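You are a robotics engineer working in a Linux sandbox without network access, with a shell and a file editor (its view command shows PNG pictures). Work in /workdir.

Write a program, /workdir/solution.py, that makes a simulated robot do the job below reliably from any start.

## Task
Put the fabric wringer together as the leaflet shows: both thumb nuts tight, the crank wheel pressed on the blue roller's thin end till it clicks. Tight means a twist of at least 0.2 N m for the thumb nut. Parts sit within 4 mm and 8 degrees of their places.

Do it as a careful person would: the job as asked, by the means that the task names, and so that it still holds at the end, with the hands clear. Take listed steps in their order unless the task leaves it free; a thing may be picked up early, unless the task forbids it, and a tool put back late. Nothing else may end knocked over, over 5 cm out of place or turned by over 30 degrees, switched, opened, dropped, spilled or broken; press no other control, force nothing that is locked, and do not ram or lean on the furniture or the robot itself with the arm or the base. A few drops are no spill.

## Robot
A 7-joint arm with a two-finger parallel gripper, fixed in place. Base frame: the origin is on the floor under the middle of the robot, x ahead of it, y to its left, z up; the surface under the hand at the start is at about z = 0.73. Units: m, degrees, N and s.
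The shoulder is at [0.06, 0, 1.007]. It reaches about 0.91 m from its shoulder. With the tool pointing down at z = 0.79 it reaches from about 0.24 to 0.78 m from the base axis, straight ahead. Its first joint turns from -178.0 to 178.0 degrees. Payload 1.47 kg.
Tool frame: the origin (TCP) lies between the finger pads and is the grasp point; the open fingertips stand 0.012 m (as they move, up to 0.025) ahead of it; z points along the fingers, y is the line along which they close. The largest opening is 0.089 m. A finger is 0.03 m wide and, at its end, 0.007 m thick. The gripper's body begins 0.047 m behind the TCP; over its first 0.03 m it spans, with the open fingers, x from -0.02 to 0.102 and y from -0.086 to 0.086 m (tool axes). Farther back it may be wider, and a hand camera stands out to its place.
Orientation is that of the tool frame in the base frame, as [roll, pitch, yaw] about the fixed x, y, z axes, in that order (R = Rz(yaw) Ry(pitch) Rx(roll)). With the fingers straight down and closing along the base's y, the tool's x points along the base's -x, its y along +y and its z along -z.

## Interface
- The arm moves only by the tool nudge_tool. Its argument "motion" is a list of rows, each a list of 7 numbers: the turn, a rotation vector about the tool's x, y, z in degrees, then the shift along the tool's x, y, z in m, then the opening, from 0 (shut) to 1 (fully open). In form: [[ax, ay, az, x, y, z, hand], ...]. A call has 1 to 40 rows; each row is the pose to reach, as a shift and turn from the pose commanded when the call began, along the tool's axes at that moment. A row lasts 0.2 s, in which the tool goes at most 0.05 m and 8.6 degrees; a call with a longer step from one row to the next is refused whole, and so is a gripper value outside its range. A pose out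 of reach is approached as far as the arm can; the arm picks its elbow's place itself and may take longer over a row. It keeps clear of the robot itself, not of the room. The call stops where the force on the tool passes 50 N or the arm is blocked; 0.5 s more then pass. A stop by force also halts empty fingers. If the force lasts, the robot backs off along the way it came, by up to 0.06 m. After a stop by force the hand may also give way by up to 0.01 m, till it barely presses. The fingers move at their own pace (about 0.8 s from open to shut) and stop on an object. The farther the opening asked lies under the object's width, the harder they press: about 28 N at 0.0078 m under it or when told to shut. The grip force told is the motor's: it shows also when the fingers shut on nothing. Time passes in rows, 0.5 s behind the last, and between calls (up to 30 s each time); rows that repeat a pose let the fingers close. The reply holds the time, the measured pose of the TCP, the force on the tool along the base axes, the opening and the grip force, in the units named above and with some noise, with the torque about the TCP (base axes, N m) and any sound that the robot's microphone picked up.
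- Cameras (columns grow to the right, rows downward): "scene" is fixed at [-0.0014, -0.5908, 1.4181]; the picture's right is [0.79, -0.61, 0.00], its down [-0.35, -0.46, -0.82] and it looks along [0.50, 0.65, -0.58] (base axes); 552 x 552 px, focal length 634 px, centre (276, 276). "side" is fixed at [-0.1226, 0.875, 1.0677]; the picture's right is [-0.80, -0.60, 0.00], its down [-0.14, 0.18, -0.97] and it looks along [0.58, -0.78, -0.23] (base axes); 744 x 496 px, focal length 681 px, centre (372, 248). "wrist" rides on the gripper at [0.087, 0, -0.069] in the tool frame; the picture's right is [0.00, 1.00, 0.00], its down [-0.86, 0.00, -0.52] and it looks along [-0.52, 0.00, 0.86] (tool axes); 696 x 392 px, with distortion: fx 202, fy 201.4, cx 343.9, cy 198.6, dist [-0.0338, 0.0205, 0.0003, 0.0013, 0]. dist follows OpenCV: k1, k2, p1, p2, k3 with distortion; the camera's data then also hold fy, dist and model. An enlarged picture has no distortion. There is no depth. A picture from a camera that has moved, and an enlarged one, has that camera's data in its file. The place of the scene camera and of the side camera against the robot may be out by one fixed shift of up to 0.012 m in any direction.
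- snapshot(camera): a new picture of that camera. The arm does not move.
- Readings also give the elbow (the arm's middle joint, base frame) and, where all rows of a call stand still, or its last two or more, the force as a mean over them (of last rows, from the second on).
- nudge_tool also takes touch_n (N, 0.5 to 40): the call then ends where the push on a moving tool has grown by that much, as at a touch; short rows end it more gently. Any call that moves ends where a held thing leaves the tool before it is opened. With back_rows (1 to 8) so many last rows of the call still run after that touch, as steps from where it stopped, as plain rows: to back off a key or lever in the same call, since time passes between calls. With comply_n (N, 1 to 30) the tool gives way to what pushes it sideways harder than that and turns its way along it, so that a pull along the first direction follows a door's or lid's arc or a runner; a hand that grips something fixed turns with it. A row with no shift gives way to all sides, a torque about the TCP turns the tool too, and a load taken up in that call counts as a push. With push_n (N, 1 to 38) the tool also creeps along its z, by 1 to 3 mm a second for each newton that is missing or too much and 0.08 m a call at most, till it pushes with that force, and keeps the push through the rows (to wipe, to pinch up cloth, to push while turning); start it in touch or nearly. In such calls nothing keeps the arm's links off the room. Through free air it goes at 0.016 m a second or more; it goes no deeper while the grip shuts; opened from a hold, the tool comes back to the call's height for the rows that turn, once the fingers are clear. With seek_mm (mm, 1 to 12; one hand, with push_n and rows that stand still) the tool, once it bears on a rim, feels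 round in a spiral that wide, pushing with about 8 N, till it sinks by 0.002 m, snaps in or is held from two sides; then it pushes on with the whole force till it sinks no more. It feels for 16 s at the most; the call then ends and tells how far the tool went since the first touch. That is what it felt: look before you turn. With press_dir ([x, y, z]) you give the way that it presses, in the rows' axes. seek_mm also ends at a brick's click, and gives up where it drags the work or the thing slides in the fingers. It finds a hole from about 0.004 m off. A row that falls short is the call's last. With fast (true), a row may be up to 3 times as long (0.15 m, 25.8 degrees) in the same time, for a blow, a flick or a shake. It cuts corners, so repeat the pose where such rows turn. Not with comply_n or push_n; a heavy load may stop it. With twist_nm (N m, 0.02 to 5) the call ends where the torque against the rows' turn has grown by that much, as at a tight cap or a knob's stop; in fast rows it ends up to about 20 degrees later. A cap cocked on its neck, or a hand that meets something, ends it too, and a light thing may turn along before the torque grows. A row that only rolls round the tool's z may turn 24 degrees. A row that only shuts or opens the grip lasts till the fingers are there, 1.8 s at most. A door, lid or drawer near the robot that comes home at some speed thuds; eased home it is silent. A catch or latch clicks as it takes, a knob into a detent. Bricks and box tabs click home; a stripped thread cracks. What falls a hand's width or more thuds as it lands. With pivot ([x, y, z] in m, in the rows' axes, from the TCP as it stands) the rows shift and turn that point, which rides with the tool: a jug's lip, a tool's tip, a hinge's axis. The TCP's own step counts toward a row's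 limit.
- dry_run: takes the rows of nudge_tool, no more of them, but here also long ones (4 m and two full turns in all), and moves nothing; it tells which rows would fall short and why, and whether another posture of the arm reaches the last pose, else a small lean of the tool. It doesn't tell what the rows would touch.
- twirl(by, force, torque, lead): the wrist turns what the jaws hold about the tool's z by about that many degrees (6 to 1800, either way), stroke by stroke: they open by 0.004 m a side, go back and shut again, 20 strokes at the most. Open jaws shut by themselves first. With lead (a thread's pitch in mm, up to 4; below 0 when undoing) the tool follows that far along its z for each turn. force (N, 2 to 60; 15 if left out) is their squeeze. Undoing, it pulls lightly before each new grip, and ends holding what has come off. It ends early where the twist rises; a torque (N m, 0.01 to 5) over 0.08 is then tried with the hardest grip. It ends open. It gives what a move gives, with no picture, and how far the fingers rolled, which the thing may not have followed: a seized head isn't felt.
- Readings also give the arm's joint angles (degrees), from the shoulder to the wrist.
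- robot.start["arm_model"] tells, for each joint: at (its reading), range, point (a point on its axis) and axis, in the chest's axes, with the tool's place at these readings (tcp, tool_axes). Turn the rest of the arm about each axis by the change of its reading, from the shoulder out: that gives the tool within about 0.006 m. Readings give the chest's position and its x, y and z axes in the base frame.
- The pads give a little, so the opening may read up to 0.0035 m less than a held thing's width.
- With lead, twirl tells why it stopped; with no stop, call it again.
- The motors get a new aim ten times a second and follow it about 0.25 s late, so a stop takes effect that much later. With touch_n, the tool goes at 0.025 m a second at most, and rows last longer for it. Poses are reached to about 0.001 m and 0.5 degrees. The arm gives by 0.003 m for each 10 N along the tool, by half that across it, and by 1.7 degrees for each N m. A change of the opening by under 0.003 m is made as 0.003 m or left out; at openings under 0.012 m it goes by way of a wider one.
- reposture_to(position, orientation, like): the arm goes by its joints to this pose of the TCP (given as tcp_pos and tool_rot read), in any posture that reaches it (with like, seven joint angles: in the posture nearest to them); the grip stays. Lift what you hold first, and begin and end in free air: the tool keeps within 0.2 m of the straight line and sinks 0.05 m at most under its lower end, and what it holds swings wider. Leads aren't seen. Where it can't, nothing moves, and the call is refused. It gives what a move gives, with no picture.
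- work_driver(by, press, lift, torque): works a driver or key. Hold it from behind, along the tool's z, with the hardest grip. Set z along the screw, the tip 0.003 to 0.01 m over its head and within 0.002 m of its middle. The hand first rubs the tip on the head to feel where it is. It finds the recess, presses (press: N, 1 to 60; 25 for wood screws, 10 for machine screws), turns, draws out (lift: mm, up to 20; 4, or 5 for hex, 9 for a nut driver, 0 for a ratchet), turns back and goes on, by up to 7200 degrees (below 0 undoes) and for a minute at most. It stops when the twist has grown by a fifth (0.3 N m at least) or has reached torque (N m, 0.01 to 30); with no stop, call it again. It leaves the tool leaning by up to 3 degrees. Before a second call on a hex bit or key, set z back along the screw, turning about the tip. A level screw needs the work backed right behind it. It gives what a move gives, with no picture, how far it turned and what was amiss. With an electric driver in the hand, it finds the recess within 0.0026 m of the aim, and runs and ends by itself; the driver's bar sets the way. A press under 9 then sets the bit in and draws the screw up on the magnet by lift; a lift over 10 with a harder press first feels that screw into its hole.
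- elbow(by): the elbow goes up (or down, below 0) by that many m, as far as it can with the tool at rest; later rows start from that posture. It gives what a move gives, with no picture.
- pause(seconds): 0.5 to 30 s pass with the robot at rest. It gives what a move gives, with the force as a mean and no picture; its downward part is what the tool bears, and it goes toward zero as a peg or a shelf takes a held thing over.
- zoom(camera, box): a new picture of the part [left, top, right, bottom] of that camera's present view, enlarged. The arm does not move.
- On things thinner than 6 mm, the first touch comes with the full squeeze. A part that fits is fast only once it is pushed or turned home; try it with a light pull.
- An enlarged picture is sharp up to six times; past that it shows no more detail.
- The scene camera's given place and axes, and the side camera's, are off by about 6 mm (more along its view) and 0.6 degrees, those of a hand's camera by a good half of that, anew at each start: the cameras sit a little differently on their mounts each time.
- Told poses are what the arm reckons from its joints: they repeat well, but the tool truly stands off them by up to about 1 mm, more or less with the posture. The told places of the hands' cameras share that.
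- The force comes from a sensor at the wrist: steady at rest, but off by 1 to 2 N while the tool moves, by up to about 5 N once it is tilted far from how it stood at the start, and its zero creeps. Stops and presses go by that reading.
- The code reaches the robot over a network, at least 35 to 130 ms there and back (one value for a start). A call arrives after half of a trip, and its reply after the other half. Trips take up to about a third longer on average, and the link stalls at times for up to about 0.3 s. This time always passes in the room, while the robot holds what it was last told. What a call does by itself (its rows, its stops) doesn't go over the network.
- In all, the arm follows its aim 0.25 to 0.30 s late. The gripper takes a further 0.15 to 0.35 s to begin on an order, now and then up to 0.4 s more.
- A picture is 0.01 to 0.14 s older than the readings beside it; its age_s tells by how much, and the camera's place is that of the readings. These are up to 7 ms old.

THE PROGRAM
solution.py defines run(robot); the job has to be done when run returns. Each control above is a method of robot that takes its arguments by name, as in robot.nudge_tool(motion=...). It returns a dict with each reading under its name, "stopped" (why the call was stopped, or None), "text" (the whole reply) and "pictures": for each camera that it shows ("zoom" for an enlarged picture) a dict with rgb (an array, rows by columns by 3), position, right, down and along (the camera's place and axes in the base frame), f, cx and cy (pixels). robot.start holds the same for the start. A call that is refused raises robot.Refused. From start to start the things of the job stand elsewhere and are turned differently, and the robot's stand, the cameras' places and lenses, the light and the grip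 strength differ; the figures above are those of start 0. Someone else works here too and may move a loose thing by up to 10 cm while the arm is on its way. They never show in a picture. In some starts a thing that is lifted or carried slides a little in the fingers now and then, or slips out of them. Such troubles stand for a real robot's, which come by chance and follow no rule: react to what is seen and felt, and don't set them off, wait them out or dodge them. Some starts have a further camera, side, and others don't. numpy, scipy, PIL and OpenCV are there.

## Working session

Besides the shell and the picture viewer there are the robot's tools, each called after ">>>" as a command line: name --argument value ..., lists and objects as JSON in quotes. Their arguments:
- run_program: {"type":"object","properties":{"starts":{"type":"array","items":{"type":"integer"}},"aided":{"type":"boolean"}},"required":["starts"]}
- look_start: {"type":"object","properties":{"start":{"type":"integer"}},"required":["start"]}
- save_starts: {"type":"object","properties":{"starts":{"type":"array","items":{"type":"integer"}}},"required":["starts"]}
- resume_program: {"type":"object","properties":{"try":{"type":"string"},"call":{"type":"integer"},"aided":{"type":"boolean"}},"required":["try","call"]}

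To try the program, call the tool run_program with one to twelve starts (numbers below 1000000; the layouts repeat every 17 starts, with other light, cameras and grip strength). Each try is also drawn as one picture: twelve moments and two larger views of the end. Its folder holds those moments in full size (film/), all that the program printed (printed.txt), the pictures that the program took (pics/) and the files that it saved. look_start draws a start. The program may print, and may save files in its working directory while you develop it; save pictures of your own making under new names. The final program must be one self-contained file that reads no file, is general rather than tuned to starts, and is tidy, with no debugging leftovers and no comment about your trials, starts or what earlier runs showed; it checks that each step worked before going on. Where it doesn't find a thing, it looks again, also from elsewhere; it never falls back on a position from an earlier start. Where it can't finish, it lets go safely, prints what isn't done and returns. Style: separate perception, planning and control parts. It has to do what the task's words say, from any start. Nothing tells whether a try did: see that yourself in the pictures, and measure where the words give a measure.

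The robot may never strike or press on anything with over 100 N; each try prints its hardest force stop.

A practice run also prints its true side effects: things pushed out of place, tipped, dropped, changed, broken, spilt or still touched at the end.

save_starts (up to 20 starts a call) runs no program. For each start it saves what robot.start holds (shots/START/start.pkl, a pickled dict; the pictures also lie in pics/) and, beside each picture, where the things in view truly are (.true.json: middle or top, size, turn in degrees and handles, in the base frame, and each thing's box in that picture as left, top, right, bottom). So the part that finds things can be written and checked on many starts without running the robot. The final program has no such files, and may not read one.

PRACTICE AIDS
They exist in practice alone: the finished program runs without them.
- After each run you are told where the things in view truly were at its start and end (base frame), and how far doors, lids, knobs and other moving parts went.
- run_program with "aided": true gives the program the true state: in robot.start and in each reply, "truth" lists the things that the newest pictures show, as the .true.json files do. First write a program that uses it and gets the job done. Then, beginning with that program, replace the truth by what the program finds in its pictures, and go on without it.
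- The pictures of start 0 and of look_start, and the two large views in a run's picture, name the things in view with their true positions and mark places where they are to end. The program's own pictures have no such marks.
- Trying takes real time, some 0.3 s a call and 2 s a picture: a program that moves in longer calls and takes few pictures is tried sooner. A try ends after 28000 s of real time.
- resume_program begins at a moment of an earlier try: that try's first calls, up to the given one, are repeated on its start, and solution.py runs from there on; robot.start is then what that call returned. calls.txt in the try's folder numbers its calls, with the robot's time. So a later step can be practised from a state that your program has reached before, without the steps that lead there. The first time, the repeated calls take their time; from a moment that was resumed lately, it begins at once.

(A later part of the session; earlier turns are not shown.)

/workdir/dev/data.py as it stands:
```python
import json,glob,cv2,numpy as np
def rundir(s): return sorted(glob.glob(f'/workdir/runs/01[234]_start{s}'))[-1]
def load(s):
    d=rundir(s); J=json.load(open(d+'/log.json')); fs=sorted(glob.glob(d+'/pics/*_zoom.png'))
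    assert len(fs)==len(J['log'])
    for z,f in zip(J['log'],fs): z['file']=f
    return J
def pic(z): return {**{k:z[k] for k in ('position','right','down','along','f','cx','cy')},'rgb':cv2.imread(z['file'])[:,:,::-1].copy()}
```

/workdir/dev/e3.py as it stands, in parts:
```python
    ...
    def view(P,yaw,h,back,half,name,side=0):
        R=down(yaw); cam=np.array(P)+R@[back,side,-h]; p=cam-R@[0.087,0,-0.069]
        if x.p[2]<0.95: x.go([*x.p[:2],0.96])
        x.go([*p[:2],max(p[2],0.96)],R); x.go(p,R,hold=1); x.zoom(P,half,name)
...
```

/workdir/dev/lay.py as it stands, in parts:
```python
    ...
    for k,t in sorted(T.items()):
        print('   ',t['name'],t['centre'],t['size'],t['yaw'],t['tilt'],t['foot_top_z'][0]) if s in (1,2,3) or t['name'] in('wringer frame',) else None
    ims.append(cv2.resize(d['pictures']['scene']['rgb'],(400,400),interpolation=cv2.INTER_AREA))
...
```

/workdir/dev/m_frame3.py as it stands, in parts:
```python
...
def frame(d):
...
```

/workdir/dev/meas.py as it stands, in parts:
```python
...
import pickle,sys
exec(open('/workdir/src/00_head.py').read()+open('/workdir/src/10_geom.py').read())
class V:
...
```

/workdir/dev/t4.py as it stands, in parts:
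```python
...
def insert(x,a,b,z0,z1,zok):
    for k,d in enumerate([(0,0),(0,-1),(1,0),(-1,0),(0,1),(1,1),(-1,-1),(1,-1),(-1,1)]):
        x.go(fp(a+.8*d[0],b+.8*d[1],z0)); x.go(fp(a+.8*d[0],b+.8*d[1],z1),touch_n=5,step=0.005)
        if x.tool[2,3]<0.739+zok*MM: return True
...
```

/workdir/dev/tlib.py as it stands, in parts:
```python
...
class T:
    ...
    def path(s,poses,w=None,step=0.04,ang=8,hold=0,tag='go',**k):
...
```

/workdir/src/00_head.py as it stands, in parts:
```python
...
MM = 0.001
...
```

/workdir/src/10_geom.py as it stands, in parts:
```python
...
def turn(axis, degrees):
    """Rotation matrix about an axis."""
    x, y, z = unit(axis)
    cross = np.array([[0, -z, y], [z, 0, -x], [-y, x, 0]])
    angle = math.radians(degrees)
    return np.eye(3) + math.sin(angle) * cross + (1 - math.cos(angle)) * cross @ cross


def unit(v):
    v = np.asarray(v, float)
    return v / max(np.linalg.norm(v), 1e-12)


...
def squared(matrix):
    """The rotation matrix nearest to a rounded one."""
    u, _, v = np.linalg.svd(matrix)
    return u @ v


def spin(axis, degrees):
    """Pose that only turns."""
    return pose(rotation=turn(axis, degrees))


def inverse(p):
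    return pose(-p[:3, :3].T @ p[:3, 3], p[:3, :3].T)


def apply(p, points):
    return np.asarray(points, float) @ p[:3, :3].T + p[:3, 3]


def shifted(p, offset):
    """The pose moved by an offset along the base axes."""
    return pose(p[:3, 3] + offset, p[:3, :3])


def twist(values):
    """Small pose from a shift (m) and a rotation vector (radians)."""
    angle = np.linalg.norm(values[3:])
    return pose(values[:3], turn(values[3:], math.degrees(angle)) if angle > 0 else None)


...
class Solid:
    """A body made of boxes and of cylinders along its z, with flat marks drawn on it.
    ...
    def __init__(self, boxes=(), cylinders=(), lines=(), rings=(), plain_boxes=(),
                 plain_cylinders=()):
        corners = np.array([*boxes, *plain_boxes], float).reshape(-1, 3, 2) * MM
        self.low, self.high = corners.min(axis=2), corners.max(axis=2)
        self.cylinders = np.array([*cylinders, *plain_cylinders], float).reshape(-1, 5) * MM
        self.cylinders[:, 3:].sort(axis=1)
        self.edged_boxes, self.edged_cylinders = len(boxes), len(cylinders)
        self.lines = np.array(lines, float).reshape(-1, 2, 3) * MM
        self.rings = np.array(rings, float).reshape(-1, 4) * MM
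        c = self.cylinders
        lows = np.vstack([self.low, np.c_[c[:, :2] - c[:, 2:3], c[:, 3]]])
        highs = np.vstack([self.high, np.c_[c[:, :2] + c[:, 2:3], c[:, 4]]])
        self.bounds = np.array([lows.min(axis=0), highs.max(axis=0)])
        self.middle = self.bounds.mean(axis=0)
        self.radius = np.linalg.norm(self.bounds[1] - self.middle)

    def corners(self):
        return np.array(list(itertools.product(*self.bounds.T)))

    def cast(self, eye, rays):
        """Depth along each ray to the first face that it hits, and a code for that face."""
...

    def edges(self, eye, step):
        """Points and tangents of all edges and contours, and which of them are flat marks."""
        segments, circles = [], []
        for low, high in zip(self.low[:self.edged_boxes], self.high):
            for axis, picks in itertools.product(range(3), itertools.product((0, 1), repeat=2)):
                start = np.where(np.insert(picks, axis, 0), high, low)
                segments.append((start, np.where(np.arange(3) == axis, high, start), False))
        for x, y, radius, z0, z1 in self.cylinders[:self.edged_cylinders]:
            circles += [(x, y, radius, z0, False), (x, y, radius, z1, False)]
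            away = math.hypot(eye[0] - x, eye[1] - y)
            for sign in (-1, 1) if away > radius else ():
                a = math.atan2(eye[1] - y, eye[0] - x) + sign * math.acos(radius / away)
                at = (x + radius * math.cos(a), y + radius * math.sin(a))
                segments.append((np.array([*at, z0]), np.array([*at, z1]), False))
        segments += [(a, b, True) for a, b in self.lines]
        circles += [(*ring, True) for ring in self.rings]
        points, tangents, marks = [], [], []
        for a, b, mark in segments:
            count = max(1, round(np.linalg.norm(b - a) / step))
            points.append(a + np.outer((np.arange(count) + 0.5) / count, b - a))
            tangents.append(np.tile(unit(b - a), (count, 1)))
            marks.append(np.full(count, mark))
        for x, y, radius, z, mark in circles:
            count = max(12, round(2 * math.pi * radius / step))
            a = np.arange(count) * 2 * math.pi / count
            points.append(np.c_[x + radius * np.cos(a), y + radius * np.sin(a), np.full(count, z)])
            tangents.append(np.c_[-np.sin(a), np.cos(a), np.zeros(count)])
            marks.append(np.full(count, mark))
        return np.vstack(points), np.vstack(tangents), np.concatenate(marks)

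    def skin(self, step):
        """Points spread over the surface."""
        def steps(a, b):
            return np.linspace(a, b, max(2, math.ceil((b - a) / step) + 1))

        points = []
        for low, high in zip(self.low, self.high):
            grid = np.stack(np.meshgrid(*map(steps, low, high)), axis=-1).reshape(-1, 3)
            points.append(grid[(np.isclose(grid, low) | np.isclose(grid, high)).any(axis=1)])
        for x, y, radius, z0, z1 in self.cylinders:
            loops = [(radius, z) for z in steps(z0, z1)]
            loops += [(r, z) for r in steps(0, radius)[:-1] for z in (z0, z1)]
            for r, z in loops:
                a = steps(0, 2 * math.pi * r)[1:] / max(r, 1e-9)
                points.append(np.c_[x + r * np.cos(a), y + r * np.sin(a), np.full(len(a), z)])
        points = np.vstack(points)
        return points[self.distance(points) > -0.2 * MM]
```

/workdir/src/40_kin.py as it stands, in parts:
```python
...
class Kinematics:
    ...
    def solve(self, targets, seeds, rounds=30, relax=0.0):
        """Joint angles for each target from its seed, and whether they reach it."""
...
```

View /workdir/dev/m.png

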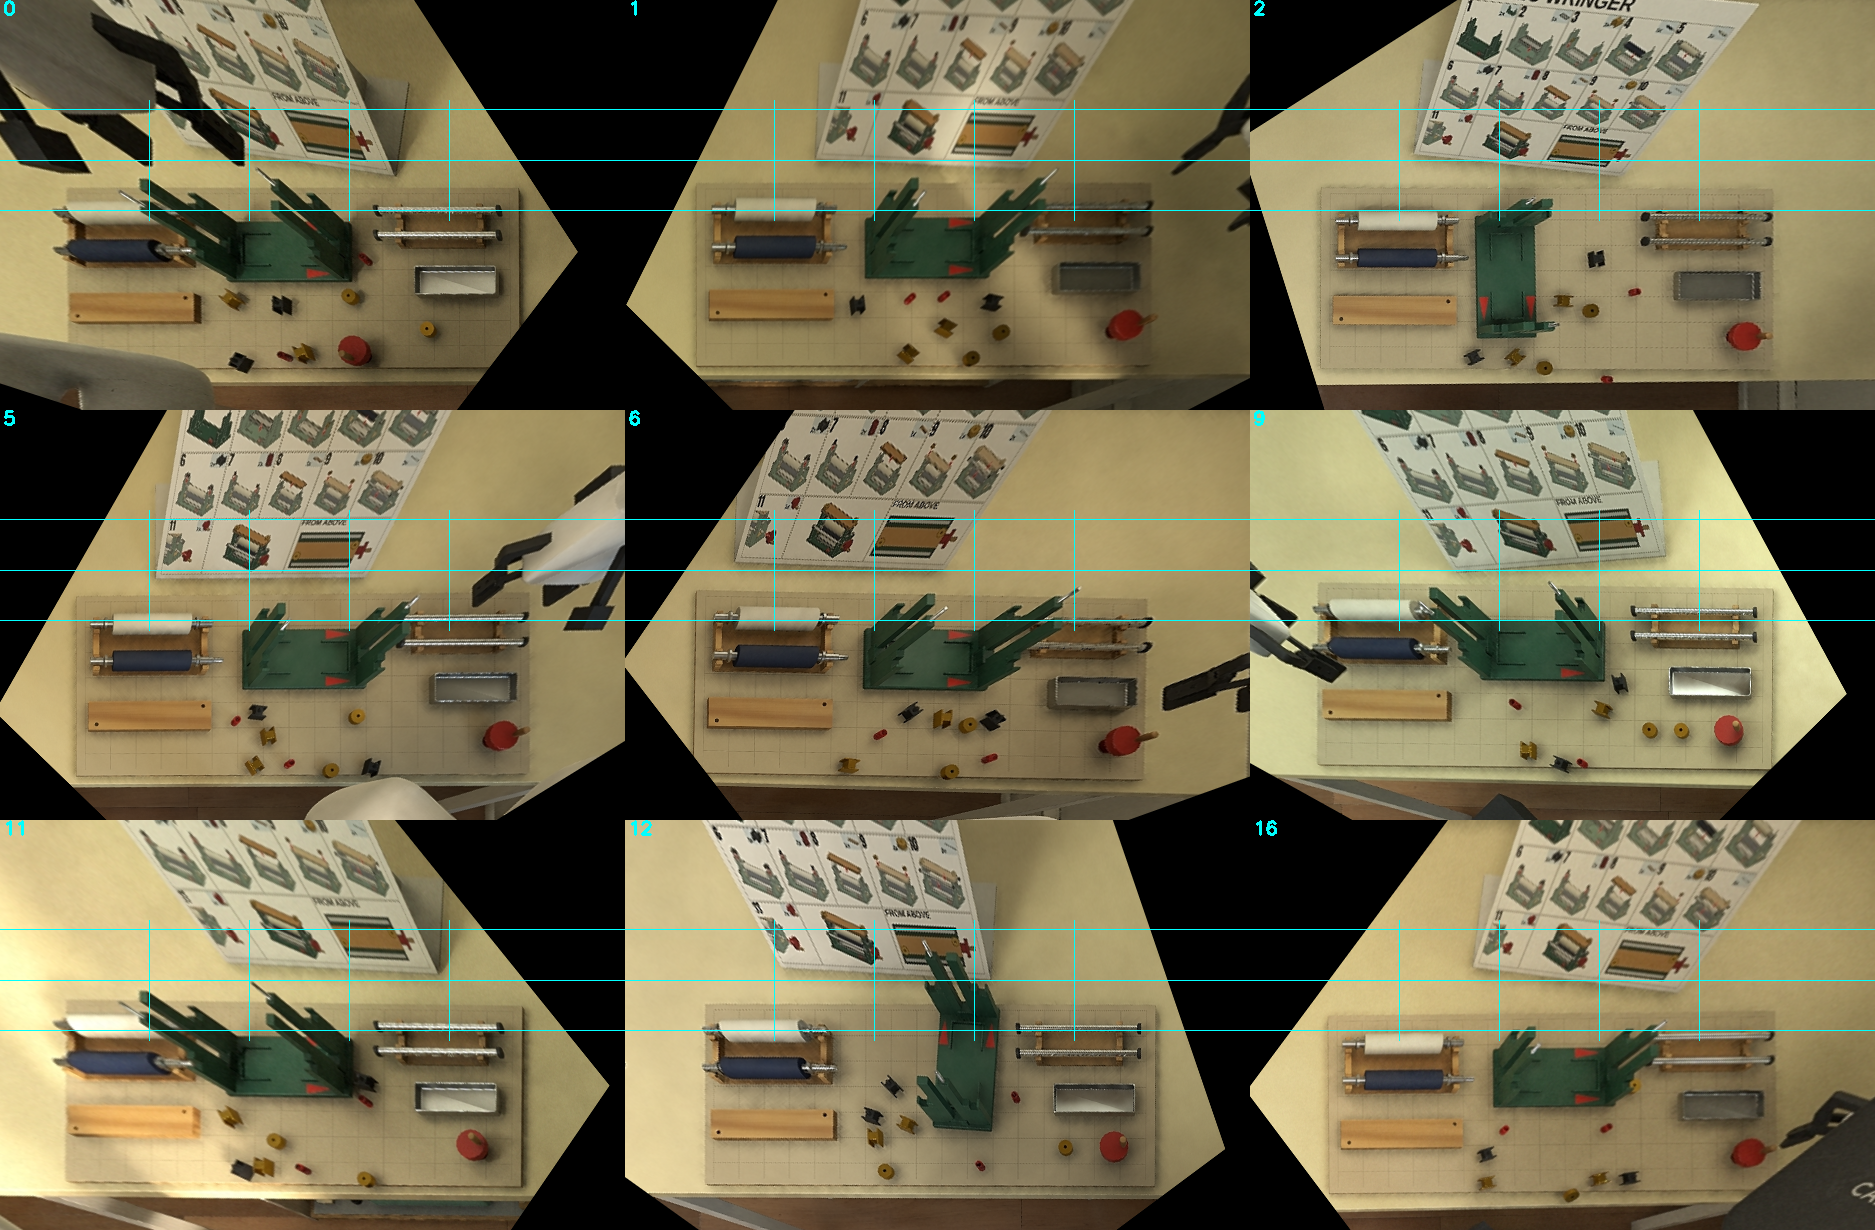

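```bash
cd /workdir && python - <<'EOF'
import re
s=open('src/10_geom.py').read()
a=s.index('    def edges(self, eye, step):'); b=s.index('    def skin(self, step):')
new='''    def edges(self, eye, step):
        """Points and tangents of the edges and contours that can be seen from the eye."""
        segments, circles = [(a, b, True) for a, b in self.lines], [(*r, True) for r in self.rings]
        for low, high in zip(self.low[:self.edged_boxes], self.high):
            for axis, (a, b) in itertools.product(range(3), itertools.product((0, 1), repeat=2)):
                start = np.where(np.roll([0, a, b], axis), high, low)
                segments.append((start, np.where(np.arange(3) == axis, high, start), False))
        for x, y, radius, z0, z1 in self.cylinders[:self.edged_cylinders]:
            circles += [(x, y, radius, z0, False), (x, y, radius, z1, False)]
            away = math.hypot(eye[0] - x, eye[1] - y)
            for sign in (-1, 1) if away > radius else ():
                a = math.atan2(eye[1] - y, eye[0] - x) + sign * math.acos(radius / away)
                at = (x + radius * math.cos(a), y + radius * math.sin(a))
                segments.append((np.array([*at, z0]), np.array([*at, z1]), False))
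        points, tangents, marks = [], [], []
        for a, b, mark in segments:
            count = max(1, round(np.linalg.norm(b - a) / step))
            points.append(a + np.outer((np.arange(count) + 0.5) / count, b - a))
            tangents.append(np.tile(unit(b - a), (count, 1)))
            marks.append(np.full(count, mark))
        for x, y, radius, z, mark in circles:
            count = max(12, round(2 * math.pi * radius / step))
            a = np.arange(count) * 2 * math.pi / count
            points.append(np.c_[x + radius * np.cos(a), y + radius * np.sin(a), np.full(count, z)])
            tangents.append(np.c_[-np.sin(a), np.cos(a), np.zeros(count)])
            marks.append(np.full(count, mark))
        points, tangents, marks = np.vstack(points), np.vstack(tangents), np.concatenate(marks)

        # An edge shows where the rays just to either side of it end on different faces.
        rays = points - eye
        length = np.linalg.norm(rays, axis=1)
        side = np.cross(rays, tangents)
        side *= 0.004 * MM / (np.linalg.norm(side, axis=1, keepdims=True) + 1e-12)
        (left, left_face), (right, right_face) = (
            self.cast(eye, (rays + s) / length[:, None]) for s in (side, -side))
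        differ = (left_face != right_face) | (np.abs(np.minimum(left, 9) - np.minimum(right, 9)) > MM)
        seen = (np.minimum(left, right) > length - 0.8 * MM) & (marks | differ)
        return points[seen], tangents[seen], (np.isinf(left) | np.isinf(right))[seen]

'''
s=s[:a]+new+s[b:]
s=s.replace('''        """Points and tangents of the edges and contours that can be seen from the eye."""''','''        """Points and tangents of the edges seen from the eye, and which are on the outline."""''')
s=s.replace('''        self.radius = np.linalg.norm(self.bounds[1] - self.middle)
''','''        self.radius = np.linalg.norm(self.bounds[1] - self.middle)
        circle = np.array([turn(Z, a)[0] for a in range(0, 360, 20)])
        self.hulls = [np.array(list(itertools.product(*box))) for box in corners]
        self.hulls += [np.vstack([circle * r + (x, y, z) for z in ends]) for x, y, r, *ends in c]
''')
open('src/10_geom.py','w').write(s.rstrip()+'\n')
EOF
cat > src/20_parts.py <<'EOF'


# ======================================================================================
# The parts and the hand, drawn in millimetres
# ======================================================================================

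ENDS = (1, -1)
LYING = spin(Y, 90)
FULL_OPENING = 0.0888


def frame_solid():
    """Origin under the base's middle, x along the rollers toward the red arrows."""
    boxes, lines = [], []
    for e, s in itertools.product(ENDS, ENDS):
        cheek = (e * 98.2, e * 111.5)
        boxes += [(*cheek, s * 8.3, s * 26.6, 14, 134), (*cheek, s * 26.6, s * 56.8, 14, 64.5),
                  (*cheek, s * 26.6, s * 38.4, 64.5, 75.6), (*cheek, s * 52.4, s * 56.8, 64.5, 75.5),
                  (e * 30.3, e * 81.2, s * 29.3, s * 32.1, 14, 18.6)]
    for e in ENDS:
        boxes += [(e * 94.1, e * 115.6, -15.8, 15.8, 14, 27.3),
                  (e * 81.2, e * 84, -32.1, 32.1, 14, 18.6)]
        arrow = [(39.7, e * 36.5, 14.3), (39.7, e * 55.4, 14.3), (90, e * 46, 14.3)]
        lines += [(arrow[i - 1], arrow[i]) for i in range(3)]
    studs = [(e * 105, e * 17.5, 3, 134, 158.8) for e in ENDS]
    return Solid(boxes, studs, lines, plain_boxes=[(-121, 121, -58, 58, 0, 14)])


def slider_solid(*peg):
    """A bearing or a pressure block: a core that runs in a cheek's slot, between two flanges."""
    flanges = [(e * 7.9, e * 10.3, -14.8, 14.8, 0, 18) for e in ENDS]
    return Solid([*flanges, (-7.9, 7.9, -7.1, 7.1, 0, 18)], peg)


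def roller_solid(*thin_end):
    collars = [(0, 0, 11, e * 86.6, e * 91) for e in ENDS]
    return Solid(cylinders=[(0, 0, 18, -75.3, 75.3), (0, 0, 7, -119, 119), *collars, *thin_end])


def fingertip(opening):
    """How far the fingertips stand ahead of the TCP: the fingers swing on arcs."""
    return math.sqrt(0.055 ** 2 - (0.035465 - (FULL_OPENING - opening) / 2) ** 2) - 0.030


def pads_solid(opening):
    """The finger pads as the hand camera sees them, in the tool frame."""
    half, tip = opening / 2 / MM, fingertip(opening) / MM
    return Solid([(-14.6, 14.6, e * half, e * (half + 7), tip - 39, tip) for e in ENDS])


def hand_solid(opening):
    """The room that the gripper and its camera take up, in the tool frame."""
    half, tip = opening / 2 / MM, fingertip(opening) / MM
    boxes = [(-25, 25, -50, 50, -70, -47), (-37.5, 37.5, -50, 50, -154, -70),
             (-55, -31, -17, 17, -121, -84), (72, 98, -22, 22, -103, -69),
             (98, 107, -22, 22, -97, -80), (35, 84, -22, 22, -128, -98)]
    for e in ENDS:
        boxes += [(-15, 15, e * half, e * (half + 7), tip - 39, tip),
                  (-11, 11, e * (half + 7), e * (half + 12), tip - 39, tip - 8),
                  (-18, 18, e * (half + 5), e * (half + 18), tip - 54, tip - 39),
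                  (-18, 18, e * 30, e * max(half + 33, 55), -99, tip - 54)]
    return Solid(plain_boxes=boxes, plain_cylinders=[(0, 0, 37.5, -154, -200)])


class Kind:
    """A sort of part.

    rests: the ways in which it lies on a table, the usual one first.  likenesses: the turns
    after which it is as good as before.  across: its width between the fingers.
    """

    def __init__(self, name, solid, colour, rests, likenesses=(), across=0):
        self.name, self.solid, self.colour, self.across = name, solid, colour, across * MM
        self.likenesses = [np.eye(4), *likenesses]
        self.rests = [shifted(r, -Z * apply(r, np.vstack(solid.hulls))[:, 2].min()) for r in rests]
        self.skin = solid.skin(6 * MM)
        self.small = solid.radius < 0.05


UPRIGHT, UPSIDE_DOWN, HALF_TURN = np.eye(4), spin(X, 180), spin(Z, 180)

FRAME = Kind("frame", frame_solid(), "green", [UPRIGHT])
PAN = Kind("drip pan", Solid([(-80, 80, -28, 28, 0, 16)]), "steel", [UPRIGHT], [HALF_TURN], 56)
BAR = Kind("top bar", Solid([(-121, 121, -28, 28, 0, 12)],
                            rings=[(e * 105, e * 17.5, 3.85, 12) for e in ENDS]),
           "wood", [UPRIGHT], [HALF_TURN], 56)
BLUE_ROLLER = Kind("blue roller", roller_solid((0, 0, 5, 119, 139)), "blue", [LYING], (), 36)
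WHITE_ROLLER = Kind("white roller", roller_solid(), "white", [LYING], [spin(Y, 180)], 36)
ROD = Kind("guide rod", Solid(cylinders=[(0, 0, 6, -114.5, 114.5),
                                         *[(0, 0, 8.8, e * 114.5, e * 121) for e in ENDS]]),
           "steel", [LYING], [spin(Y, 180)], 12)
BEARING = Kind("bearing", slider_solid(), "brass", [UPRIGHT, LYING, spin(X, 90)],
               [HALF_TURN], 21)
BLOCK = Kind("pressure block", slider_solid((0, 0, 3.9, 18, 26.3)), "black",
             [UPRIGHT, LYING, spin(X, 90), spin(X, 151), spin(Y, 142)], [HALF_TURN], 21)
SPRING = Kind("spring", Solid(cylinders=[(0, 0, 6.8, 0, 20)], rings=[(0, 0, 4.7, 20)]), "red",
              [UPRIGHT, LYING], (), 13.6)
NUT = Kind("thumb nut", Solid(cylinders=[(0, 0, 13.7, 4.8, 15), (0, 0, 7, 0, 4.8)],
                              rings=[(0, 0, 3.25, z) for z in (0, 15)]), "brass",
           [UPRIGHT, LYING, spin(Y, 35), UPSIDE_DOWN], (), 28)
WHEEL = Kind("crank wheel", Solid(cylinders=[(0, 0, 27.4, 19.7, 30.4), (0, 0, 13.5, 0, 19.7)],
                                  plain_cylinders=[(18.1, 0, 6.2, 30.4, 56)]), "red",
             [UPRIGHT], (), 55.6)
EOF
cat > src/30_view.py <<'EOF'


# ======================================================================================
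# Perception
# ======================================================================================

class View:
    """A picture without distortion, and the place of its camera."""

    def __init__(self, picture, mount=np.eye(4)):
        self.rgb = np.asarray(picture["rgb"])
        self.focal, self.centre = picture["f"], np.array([picture["cx"], picture["cy"]])
        axes = squared(np.array([picture["right"], picture["down"], picture["along"]]).T)
        self.told = pose(picture["position"], axes)
        self.eye = self.told @ inverse(mount)
        self.size = np.array(self.rgb.shape[1::-1])
        self.tones = cv2.GaussianBlur(np.log(self.rgb.astype(np.float32) + 25), (0, 0), 0.9)

    def pixels(self, in_camera):
        return self.centre + self.focal * in_camera[..., :2] / np.maximum(in_camera[..., 2:], MM)

    def project(self, points):
        return self.pixels(apply(inverse(self.eye), points))

    def ground(self, pixel, height):
        """The point at that height which shows at the pixel."""
        ray = self.eye[:3, :3] @ [*((pixel - self.centre) / self.focal), 1]
        return self.eye[:3, 3] + ray * (height - self.eye[2, 3]) / min(ray[2], -1e-3)

    def scale(self, point):
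        """Pixels per metre at a point."""
        return self.focal / max(apply(inverse(self.eye), point)[2], 0.02)

    def shows(self, pixels, border=4):
        return ((pixels > border) & (pixels < self.size - border)).all(axis=-1)

    def silhouette(self, *bodies):
        """Mask of the pixels that these (solid, pose) pairs cover."""
        mask = np.zeros(self.rgb.shape[:2], np.uint8)
        for solid, where in bodies:
            to_camera = inverse(self.eye) @ where
            for hull in solid.hulls:
                points = apply(to_camera, hull)
                if points[:, 2].max() > 0.02:
                    corners = np.clip(self.pixels(points) - 0.5, -3e4, 3e4) * 8
                    cv2.fillConvexPoly(mask, cv2.convexHull(corners.astype(np.int32)), 1, shift=3)
        return mask

    def find_edges(self, pixels, normals, reach):
        """Offset along each normal of the likeliest edge within reach, and its contrast."""
        offsets = np.arange(-reach - 1.5, reach + 1.6, 0.5)
        tangents = normals[:, ::-1] * (1, -1)
        line = pixels[:, None] + offsets[:, None] * normals[:, None] - 0.5
        profile = np.mean([cv2.remap(self.tones, (line + k * tangents[:, None]).astype(np.float32),
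                                     None, cv2.INTER_LINEAR, borderMode=cv2.BORDER_REPLICATE)
                           for k in (-1.5, 0, 1.5)], axis=0)
        slope = np.linalg.norm(profile[:, 4:] - profile[:, :-4], axis=2)
        before, here, after = slope[:, :-2], slope[:, 1:-1], slope[:, 2:]
        offsets = offsets[3:-3]
        merit = np.where((here >= after) & (here > before),
                         np.sqrt(here) * np.exp(-(offsets / reach) ** 2), 0)
        best = np.arange(len(pixels)), merit.argmax(axis=1)
        bend = np.minimum(before[best] - 2 * here[best] + after[best], -1e-9)
        return (offsets[best[1]] + np.clip(0.25 * (before[best] - after[best]) / bend, -0.5, 0.5),
                np.where(merit[best] > 0, here[best], 0))


class Unknown:
    """A pose to be measured: a guess, and how far off it may be (mm and degrees, own axes)."""

    def __init__(self, guess, spread):
        self.guess = guess
        self.spread = np.array(spread, float) * np.repeat([MM, math.radians(1)], 3)
        self.deviation = np.zeros(6)

    @property
    def pose(self):
        return self.guess @ twist(self.deviation * self.spread)


class Sighting:
    """A solid in a view.  The chain of poses, known or not, leads from the camera to the solid."""

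    def __init__(self, view, solid, *chain, screens=(), blind=None):
        self.view, self.solid, self.chain, self.screens = view, solid, chain, screens
        self.blind = blind
        self.sample()

    @classmethod
    def of(cls, view, solid, *chain, **options):
        """A sighting whose chain starts at the base frame."""
        return cls(view, solid, inverse(view.eye), *chain, **options)

    def links(self):
        poses = [link.pose if isinstance(link, Unknown) else link for link in self.chain]
        return list(itertools.accumulate(poses, np.matmul))

    def sample(self):
        """Picks the edge points that are in the picture and not behind one of the screens."""
        to_camera = self.links()[-1]
        self.scale = self.view.focal / max(apply(to_camera, self.solid.middle)[2], 0.05)
        step = max(3 / self.scale, self.solid.radius / 60)
        points, tangents, outline = self.solid.edges(inverse(to_camera)[:3, 3], step)
        in_camera = apply(to_camera, points)
        pixels = self.view.pixels(in_camera)
        rays = in_camera / np.linalg.norm(in_camera, axis=1, keepdims=True)
        keep = (self.view.shows(pixels) & (in_camera[:, 2] > 0.02)
                & (np.abs((tangents @ to_camera[:3, :3].T * rays).sum(axis=1)) < 0.97))
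        for solid, where in self.screens:
            local = inverse(where) @ self.view.eye
            depth = solid.cast(local[:3, 3], rays[keep] @ local[:3, :3].T)[0]
            keep[keep] = depth > np.linalg.norm(in_camera[keep], axis=1) - 1.0 * MM
        if self.blind is not None:
            keep[keep] = self.blind[tuple(pixels[keep, ::-1].astype(int).T)] == 0
        self.points, self.tangents, self.outline = points[keep], tangents[keep], outline[keep]

    def trace(self):
        """Camera-frame points, pixels and picture normals of the edge points."""
        to_camera = self.links()[-1]
        points = apply(to_camera, self.points)
        pixels = self.view.pixels(points)
        along = self.view.pixels(apply(to_camera, self.points + 0.1 * MM * self.tangents)) - pixels
        along /= np.linalg.norm(along, axis=1, keepdims=True) + 1e-12
        return points, pixels, along[:, ::-1] * (-1, 1)

    def equations(self, unknowns, reach):
        """How the unknowns move each edge point, how far it has to go, and its weight."""
        points, pixels, normals = self.trace()
        reach = min(max(2.0, reach * self.scale), 45)
        offsets, contrast = self.view.find_edges(pixels, normals, reach)
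        slant = (normals * points[:, :2]).sum(axis=1) / points[:, 2]
        pull = self.view.focal * np.c_[normals, -slant] / points[:, 2:]
        rows = np.zeros((len(points), len(unknowns), 6))
        for link, to_camera in zip(self.chain, self.links()):
            if isinstance(link, Unknown):
                local, lever = pull @ to_camera[:3, :3], apply(inverse(to_camera), points)
                rows[:, unknowns.index(link)] = np.c_[local, np.cross(lever, local)] * link.spread
        return (rows.reshape(len(points), -1) / reach, offsets / reach,
                np.clip(contrast / 0.15, 0, 1) ** 2)

    def support(self):
        """The share of the edge points at which the picture has an edge."""
        if len(self.points) < 12:
            return 0.0
        _, pixels, normals = self.trace()
        slack = max(1.2, 0.6 * MM * self.scale)
        offsets, contrast = self.view.find_edges(pixels, normals, 2 * slack)
        return float(np.average(np.clip(contrast / 0.1, 0, 1) * (np.abs(offsets) < slack),
                                weights=1 + self.outline))


def fit(sightings, reach):
    """Moves the unknown poses till the solids' edges lie on the pictures' edges."""
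    unknowns = list({id(link): link for s in sightings for link in s.chain
                     if isinstance(link, Unknown)}.values())
    for stage, span in enumerate(np.geomspace(reach, min(reach, 0.6 * MM), 6)):
        if stage == 3:
            for sighting in sightings:
                sighting.sample()
        blocks = [s.equations(unknowns, span) for s in sightings if len(s.points) > 3]
        if not blocks:
            return
        rows, offsets, trust = (np.concatenate(part) for part in zip(*blocks))
        deviations = np.concatenate([u.deviation for u in unknowns])
        change = np.zeros(len(deviations))
        for _ in range(6):
            weights = 2 * trust / (1 + ((offsets - rows @ change) / 0.35) ** 2) ** 2
            change = np.linalg.solve(rows.T @ (rows * weights[:, None]) + np.eye(len(change)),
                                     rows.T @ (weights * offsets) - deviations)
        for unknown, step in zip(unknowns, change.reshape(-1, 6)):
            unknown.deviation = unknown.deviation + step
EOF
cat > dev/lib.py <<'EOF'
import sys,glob,time,pickle,json; sys.path.insert(0,'/workdir/dev')
for _f in sorted(glob.glob('/workdir/src/*.py')): exec(compile(open(_f).read(),_f,'exec'))
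from data import *
np.set_printoptions(precision=2,suppress=True,linewidth=170)
KIND={'wringer frame':FRAME,'drip pan':PAN,'blue drive roller':BLUE_ROLLER,'white roller':WHITE_ROLLER,'top bar':BAR,'brass bearing':BEARING,'pressure block':BLOCK,'red spring':SPRING,'guide rod':ROD,'thumb nut':NUT,'crank wheel':WHEEL}
def truepose(t):
    k=KIND[t['name']]
    if k in(BLUE_ROLLER,WHITE_ROLLER,ROD): R=turn(Z,t['yaw']+90)@turn(Y,90)
    else: R=turn(Z,t['yaw'])
    mid=k.solid.middle.copy()
    if k is FRAME: mid[2]=0.08
    return pose(np.array(t['centre'])-R@mid,R)
def overlay(view,sightings,gain=1.2):
    im=np.clip(view.rgb[:,:,::-1]*gain,0,255).astype(np.uint8).copy()
    for s in sightings:
        for p in s.trace()[1]:
            x,y=int(p[0]),int(p[1])
            if 1<=x<im.shape[1] and 0<=y<im.shape[0]: im[y,x]=(255,0,255); im[y,x-1]=(255,255,255)
    return im
def sheet(ims,cols,out='/workdir/dev/m.png',scale=1):
    if scale!=1: ims=[cv2.resize(i,None,fx=scale,fy=scale,interpolation=cv2.INTER_AREA) for i in ims]
    H=max(i.shape[0] for i in ims); W=max(i.shape[1] for i in ims); M=np.zeros(((len(ims)+cols-1)//cols*H,cols*W,3),np.uint8)
    for k,i in enumerate(ims): M[k//cols*H:k//cols*H+i.shape[0],k%cols*W:k%cols*W+i.shape[1]]=i if i.ndim==3 else i[...,None]
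    cv2.imwrite(out,M)
def label(im,t): cv2.putText(im,str(t),(3,14),0,.5,(255,255,0),1); return im
EOF
cat > dev/cal1.py <<'EOF'
exec(open('/workdir/dev/lib.py').read())
out={}; ims=[]
for s in range(17):
    J=load(s); t0=time.time()
    F=Unknown(truepose(J['truth'][0]),(5,5,0,0,0,2)); M=Unknown(np.eye(4),(4,4,4,.5,.5,.5))
    zs=[z for z in J['log'] if z['name']=='frame']+[z for z in J['log'] if z['name']=='survey'][1:2]
    S=[]
    for z in zs:
        v=View(pic(z)); S.append(Sighting(v,FRAME.solid,M,inverse(v.told),Unknown(pose(F.guess[:3,3]),(.3,.3,.3,.03,.03,.03)),pose(-F.guess[:3,3]),F,screens=[(hand_solid(z['w']),np.array(z['tool']))]))
    fit(S,9*MM); fit(S,3*MM)
    z=J['log'][1]; v=View(pic(z),M.pose); P=Unknown(np.array(z['tool']),(2,2,2,0,0,0)); sp=Sighting.of(v,pads_solid(z['w']),P); fit([sp],3*MM)
    print(s,(M.deviation*[4,4,4,.5,.5,.5]),'F',(F.deviation*[5,5,0,0,0,2])[[0,1,5]],'sup',np.array([q.support() for q in S]),'pads',P.deviation[:3]*2,round(sp.support(),2),round(time.time()-t0,1))
    out[s]=M.pose
    if s in(0,9,13): ims+=[overlay(S[0].view,S[:1]),overlay(v,[sp],2)]
sheet(ims,2); pickle.dump(out,open('/workdir/dev/mounts.pkl','wb'))
EOF
python dev/cal1.py
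```

```text
0 [-2.   -0.89  3.89 -0.19 -0.04  0.12] F [ 0.4  -0.35 -0.12] sup [0.93 0.92 0.89 0.9 ] pads [-0.   -0.02 -0.42] 0.49 0.8
1 [-2.61 -6.52 -4.25 -0.01 -0.05 -0.14] F [ 0.25 -0.6   0.  ] sup [0.94 0.89 0.86 0.88] pads [-0.54 -0.43 -0.22] 0.51 0.7
2 [ 0.34 -1.9   3.57 -0.17  0.28  0.02] F [ 0.71  0.38 -0.49] sup [0.93 0.93 0.88 0.84] pads [-0.48 -0.03  0.35] 0.46 0.7
3 [-3.25  1.52  3.53 -0.31 -0.04  0.14] F [0.31 0.41 0.12] sup [0.95 0.92 0.91 0.91] pads [ 0.21  0.16 -1.1 ] 0.68 0.7
4 [-0.49 -1.83  1.96 -0.15 -0.21 -0.19] F [-0.57 -0.37 -0.03] sup [0.94 0.91 0.88 0.93] pads [-0.42 -0.27  0.29] 0.49 0.7
5 [ 1.45 -0.53  0.35 -0.01  0.12 -0.13] F [ 0.43 -0.66  0.07] sup [0.94 0.93 0.88 0.87] pads [-0.81  0.24 -0.06] 0.54 0.7
6 [ 0.99 -0.32 -3.01 -0.07  0.27 -0.05] F [ 0.1   0.54 -0.41] sup [0.94 0.92 0.88 0.92] pads [ 0.48  0.49 -1.24] 0.74 0.7
7 [-2.99  1.08 -2.33 -0.07  0.39  0.14] F [ 0.56 -0.    0.16] sup [0.96 0.92 0.88 0.91] pads [-0.23 -0.32 -1.47] 0.73 0.6
8 [-1.14 -0.77 -0.66  0.08  0.13  0.32] F [0.24 0.16 0.32] sup [0.95 0.9  0.89 0.89] pads [ 0.41 -0.81  0.04] 0.49 0.6
9 [-0.71  0.59 -2.07  0.02  0.01 -0.08] F [-0.06 -0.13 -0.19] sup [0.89 0.89 0.84 0.84] pads [ 0.18 -0.04 -1.41] 0.6 0.6
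10 [-0.25 -2.03  6.93  0.04 -0.03 -0.21] F [-0.95  0.44 -0.26] sup [0.93 0.91 0.88 0.9 ] pads [ 0.3  -0.26 -0.07] 0.48 0.7
11 [-1.   -4.98  1.78 -0.12 -0.09 -0.01] F [ 0.15 -0.15 -0.06] sup [0.91 0.9  0.87 0.85] pads [-0.57  0.08 -0.01] 0.46 0.7
12 [-2.3  -0.5   3.22  0.18  0.19  0.15] F [-0.38  0.75  0.22] sup [0.92 0.87 0.93 0.89] pads [ 1.8  -0.85 -0.77] 0.54 0.7
13 [ 3.17 -5.13 -4.43 -0.54 -0.11 -0.39] F [-0.19 -0.35  0.08] sup [0.91 0.92 0.85 0.84] pads [-0.68 -0.7  -0.37] 0.51 0.7
14 [-0.01 -1.92 -0.57 -0.35  0.07 -0.39] F [-0.26 -0.31 -0.17] sup [0.94 0.91 0.88 0.91] pads [-0.42 -0.57  0.18] 0.45 0.7
15 [ 1.12 -2.31 -2.32 -0.31  0.35  0.21] F [ 0.67 -0.81  0.17] sup [0.93 0.92 0.87 0.89] pads [ 1.33 -0.38 -0.62] 0.48 0.6
16 [-2.02  2.87 11.33  0.15 -0.06 -0.1 ] F [0.39 0.46 0.02] sup [0.93 0.93 0.9  0.9 ] pads [-0.1  -0.37 -0.54] 0.62 0.6
```

View /workdir/dev/m.png

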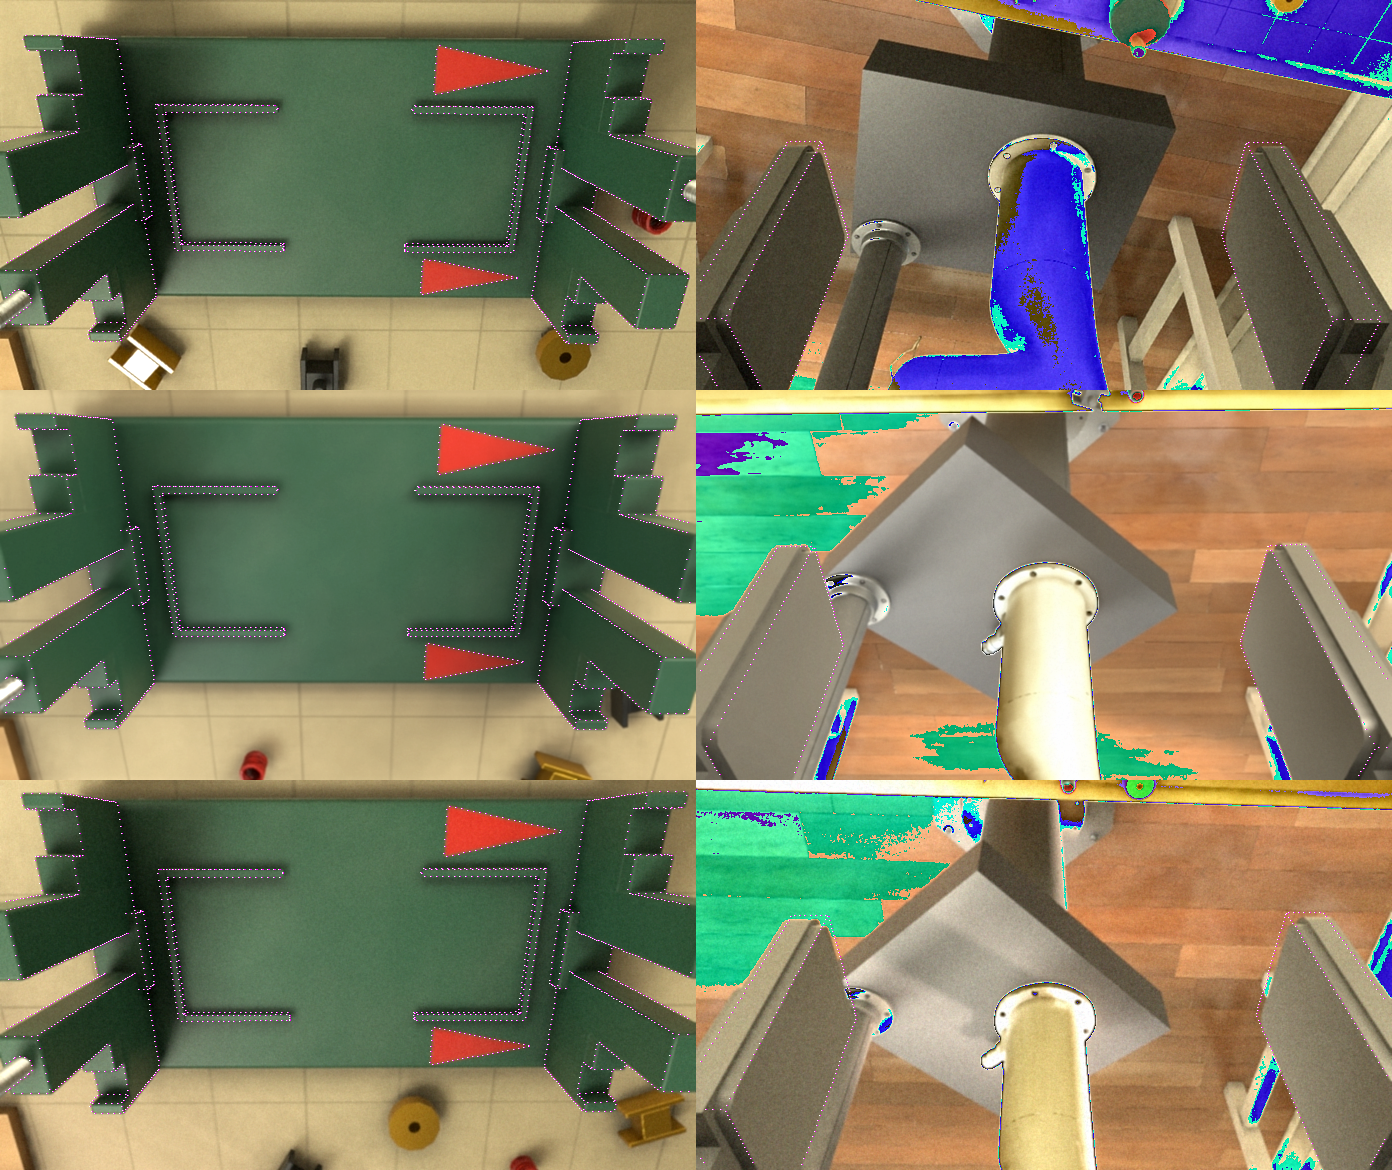

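```bash
cd /workdir && sed -i 's/view.rgb\[:,:,::-1\]\*gain/view.rgb[:,:,::-1]*float(gain)/' dev/lib.py && cat > dev/col1.py <<'EOF'
exec(open('/workdir/dev/lib.py').read())
Ms=pickle.load(open('/workdir/dev/mounts.pkl','rb')); res={}; px={}; ims=[]; poses={}
rng=np.random.default_rng(0)
def chroma(v):
    l=np.log(cv2.GaussianBlur(v.rgb,(0,0),0.8).astype(np.float32)+8); c=np.dstack([l[...,0]-l[...,1],l[...,2]-l[...,1],l[...,1]])
    m=(c[...,0]>-.05)&(c[...,0]<.35)&(c[...,1]<-.15)&(c[...,1]>-.65)&(c[...,2]>4.3)
    ref=np.median(c[m],axis=0); return c-ref,ref
refs=[]
for s in range(17):
    J=load(s); P=[truepose(t) for t in J['truth']]; used=set()
    for z in J['log']:
        if z['name'] not in KIND: continue
        v=View(pic(z),Ms[s]); k=KIND[z['name']]
        i=min([i for i,t in enumerate(J['truth']) if t['name']==z['name'] and i not in used],key=lambda i:np.linalg.norm(v.project(P[i][:3,3])-v.size/2)); used.add(i)
        if J['truth'][i]['tilt'] and k.small: continue
        U=Unknown(pose(P[i][:3,3]),(3,3,3,0,0,3)); R=pose(rotation=P[i][:3,:3]); S=Sighting.of(v,k.solid,U,R,screens=[(hand_solid(z['w']),np.array(z['tool']))]); fit([S],4*MM)
        P[i]=U.pose@R; res.setdefault(k.name,[]).append([*(U.deviation*3)[[0,1,2,5]],S.support()])
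        if s in(11,) and (len(ims)<12) and len(res[k.name])%(1 if k in(PAN,BAR,WHEEL,BLUE_ROLLER,WHITE_ROLLER) else 2)==0: ims.append(overlay(v,[S]))
    poses[s]=P
    for z in J['log']:
        if z['name']!='survey': continue
        v=View(pic(z),Ms[s]); c,ref=chroma(v); refs.append(ref); fr=v.silhouette((FRAME.solid,P[0])); al=v.silhouette(*[(KIND[t['name']].solid,p) for t,p in zip(J['truth'],P)])
        for t,p in zip(J['truth'],P):
            k=KIND[t['name']]; so=k.solid
            if 'roller' in k.name: so=Solid(cylinders=[(0,0,18,-75,75)])
            m=cv2.erode(v.silhouette((so,p)),np.ones((3,3)))>0
            if k is not FRAME: m&=fr==0
            if m.sum()>10: q=c[m]; px.setdefault(k.name,[]).append(q[rng.integers(len(q),size=150)])
        q=c[cv2.dilate(al,np.ones((5,5)))==0]; px.setdefault('bg',[]).append(q[rng.integers(len(q),size=3000)])
for n,r in res.items(): r=np.array(r); print(f'{n:15}',len(r),'mean',r.mean(0),'sd',r.std(0),'minsup',r[:,4].min().round(2))
print('ref',np.min(refs,0),np.max(refs,0))
sheet(ims,3,scale=0.9); pickle.dump(poses,open('/workdir/dev/poses.pkl','wb'))
out=[]
for n,q in px.items():
    q=np.vstack(q); im=np.zeros((300,600,3),np.uint8)+30
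    for x0,(i,j,yl,yh) in ((0,(0,1,-1.6,1.4)),(300,(2,1,-1.6,1.4))):
        xl,xh=(-1,2) if i==0 else (-2.2,.8)
        for g in np.arange(-2,2.1,.5):
            x=int((g-xl)*100); y=int((yh-g)*100)
            if 0<=x<300: im[:,x0+x]=120 if g==0 else 60
            if 0<=y<300: im[y,x0:x0+300]=120 if g==0 else 60
        H=np.histogram2d(yh-q[:,j],q[:,i]-xl,bins=300,range=((0,3),(0,3)))[0]; im[:,x0:x0+300][H>0]=np.clip(np.log1p(H[H>0])[:,None]*[40,90,60]+[0,70,120],0,255)
    out.append(label(im,n))
sheet(out,3,'/workdir/dev/m2.png')
EOF
python dev/col1.py
```

```text
thumb nut       32 mean [-0.27 -0.23 -0.29 -0.    0.94] sd [0.55 0.43 0.67 0.   0.02] minsup 0.9
spring          33 mean [-0.58 -0.32 -3.02  0.    0.97] sd [0.61 0.62 0.85 0.   0.02] minsup 0.88
crank wheel     17 mean [-0.23 -0.22 -1.38  0.    0.9 ] sd [0.63 0.52 0.31 0.   0.01] minsup 0.88
bearing         34 mean [-0.02  0.    0.89  0.16  0.97] sd [0.68 0.66 1.94 0.43 0.02] minsup 0.9
pressure block  34 mean [0.08 0.11 1.76 0.09 0.94] sd [0.54 0.65 1.16 0.46 0.04] minsup 0.82
white roller    13 mean [-0.15 -0.09 -2.01 -0.04  0.9 ] sd [0.6  0.46 0.2  0.17 0.07] minsup 0.69
top bar         17 mean [-0.05 -0.08  0.68 -0.02  0.99] sd [0.43 0.45 0.51 0.16 0.02] minsup 0.9
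blue roller     17 mean [-0.22 -0.15 -2.1  -0.04  0.91] sd [0.45 0.45 0.19 0.16 0.02] minsup 0.87
guide rod       34 mean [-0.28 -0.29  0.12 -0.03  0.77] sd [0.44 0.52 0.37 0.16 0.1 ] minsup 0.56
drip pan        17 mean [-0.14 -0.56 -3.75  0.07  0.95] sd [0.41 0.4  0.75 0.19 0.05] minsup 0.77
ref [ 0.08 -0.39  4.86] [ 0.18 -0.26  5.32]
```

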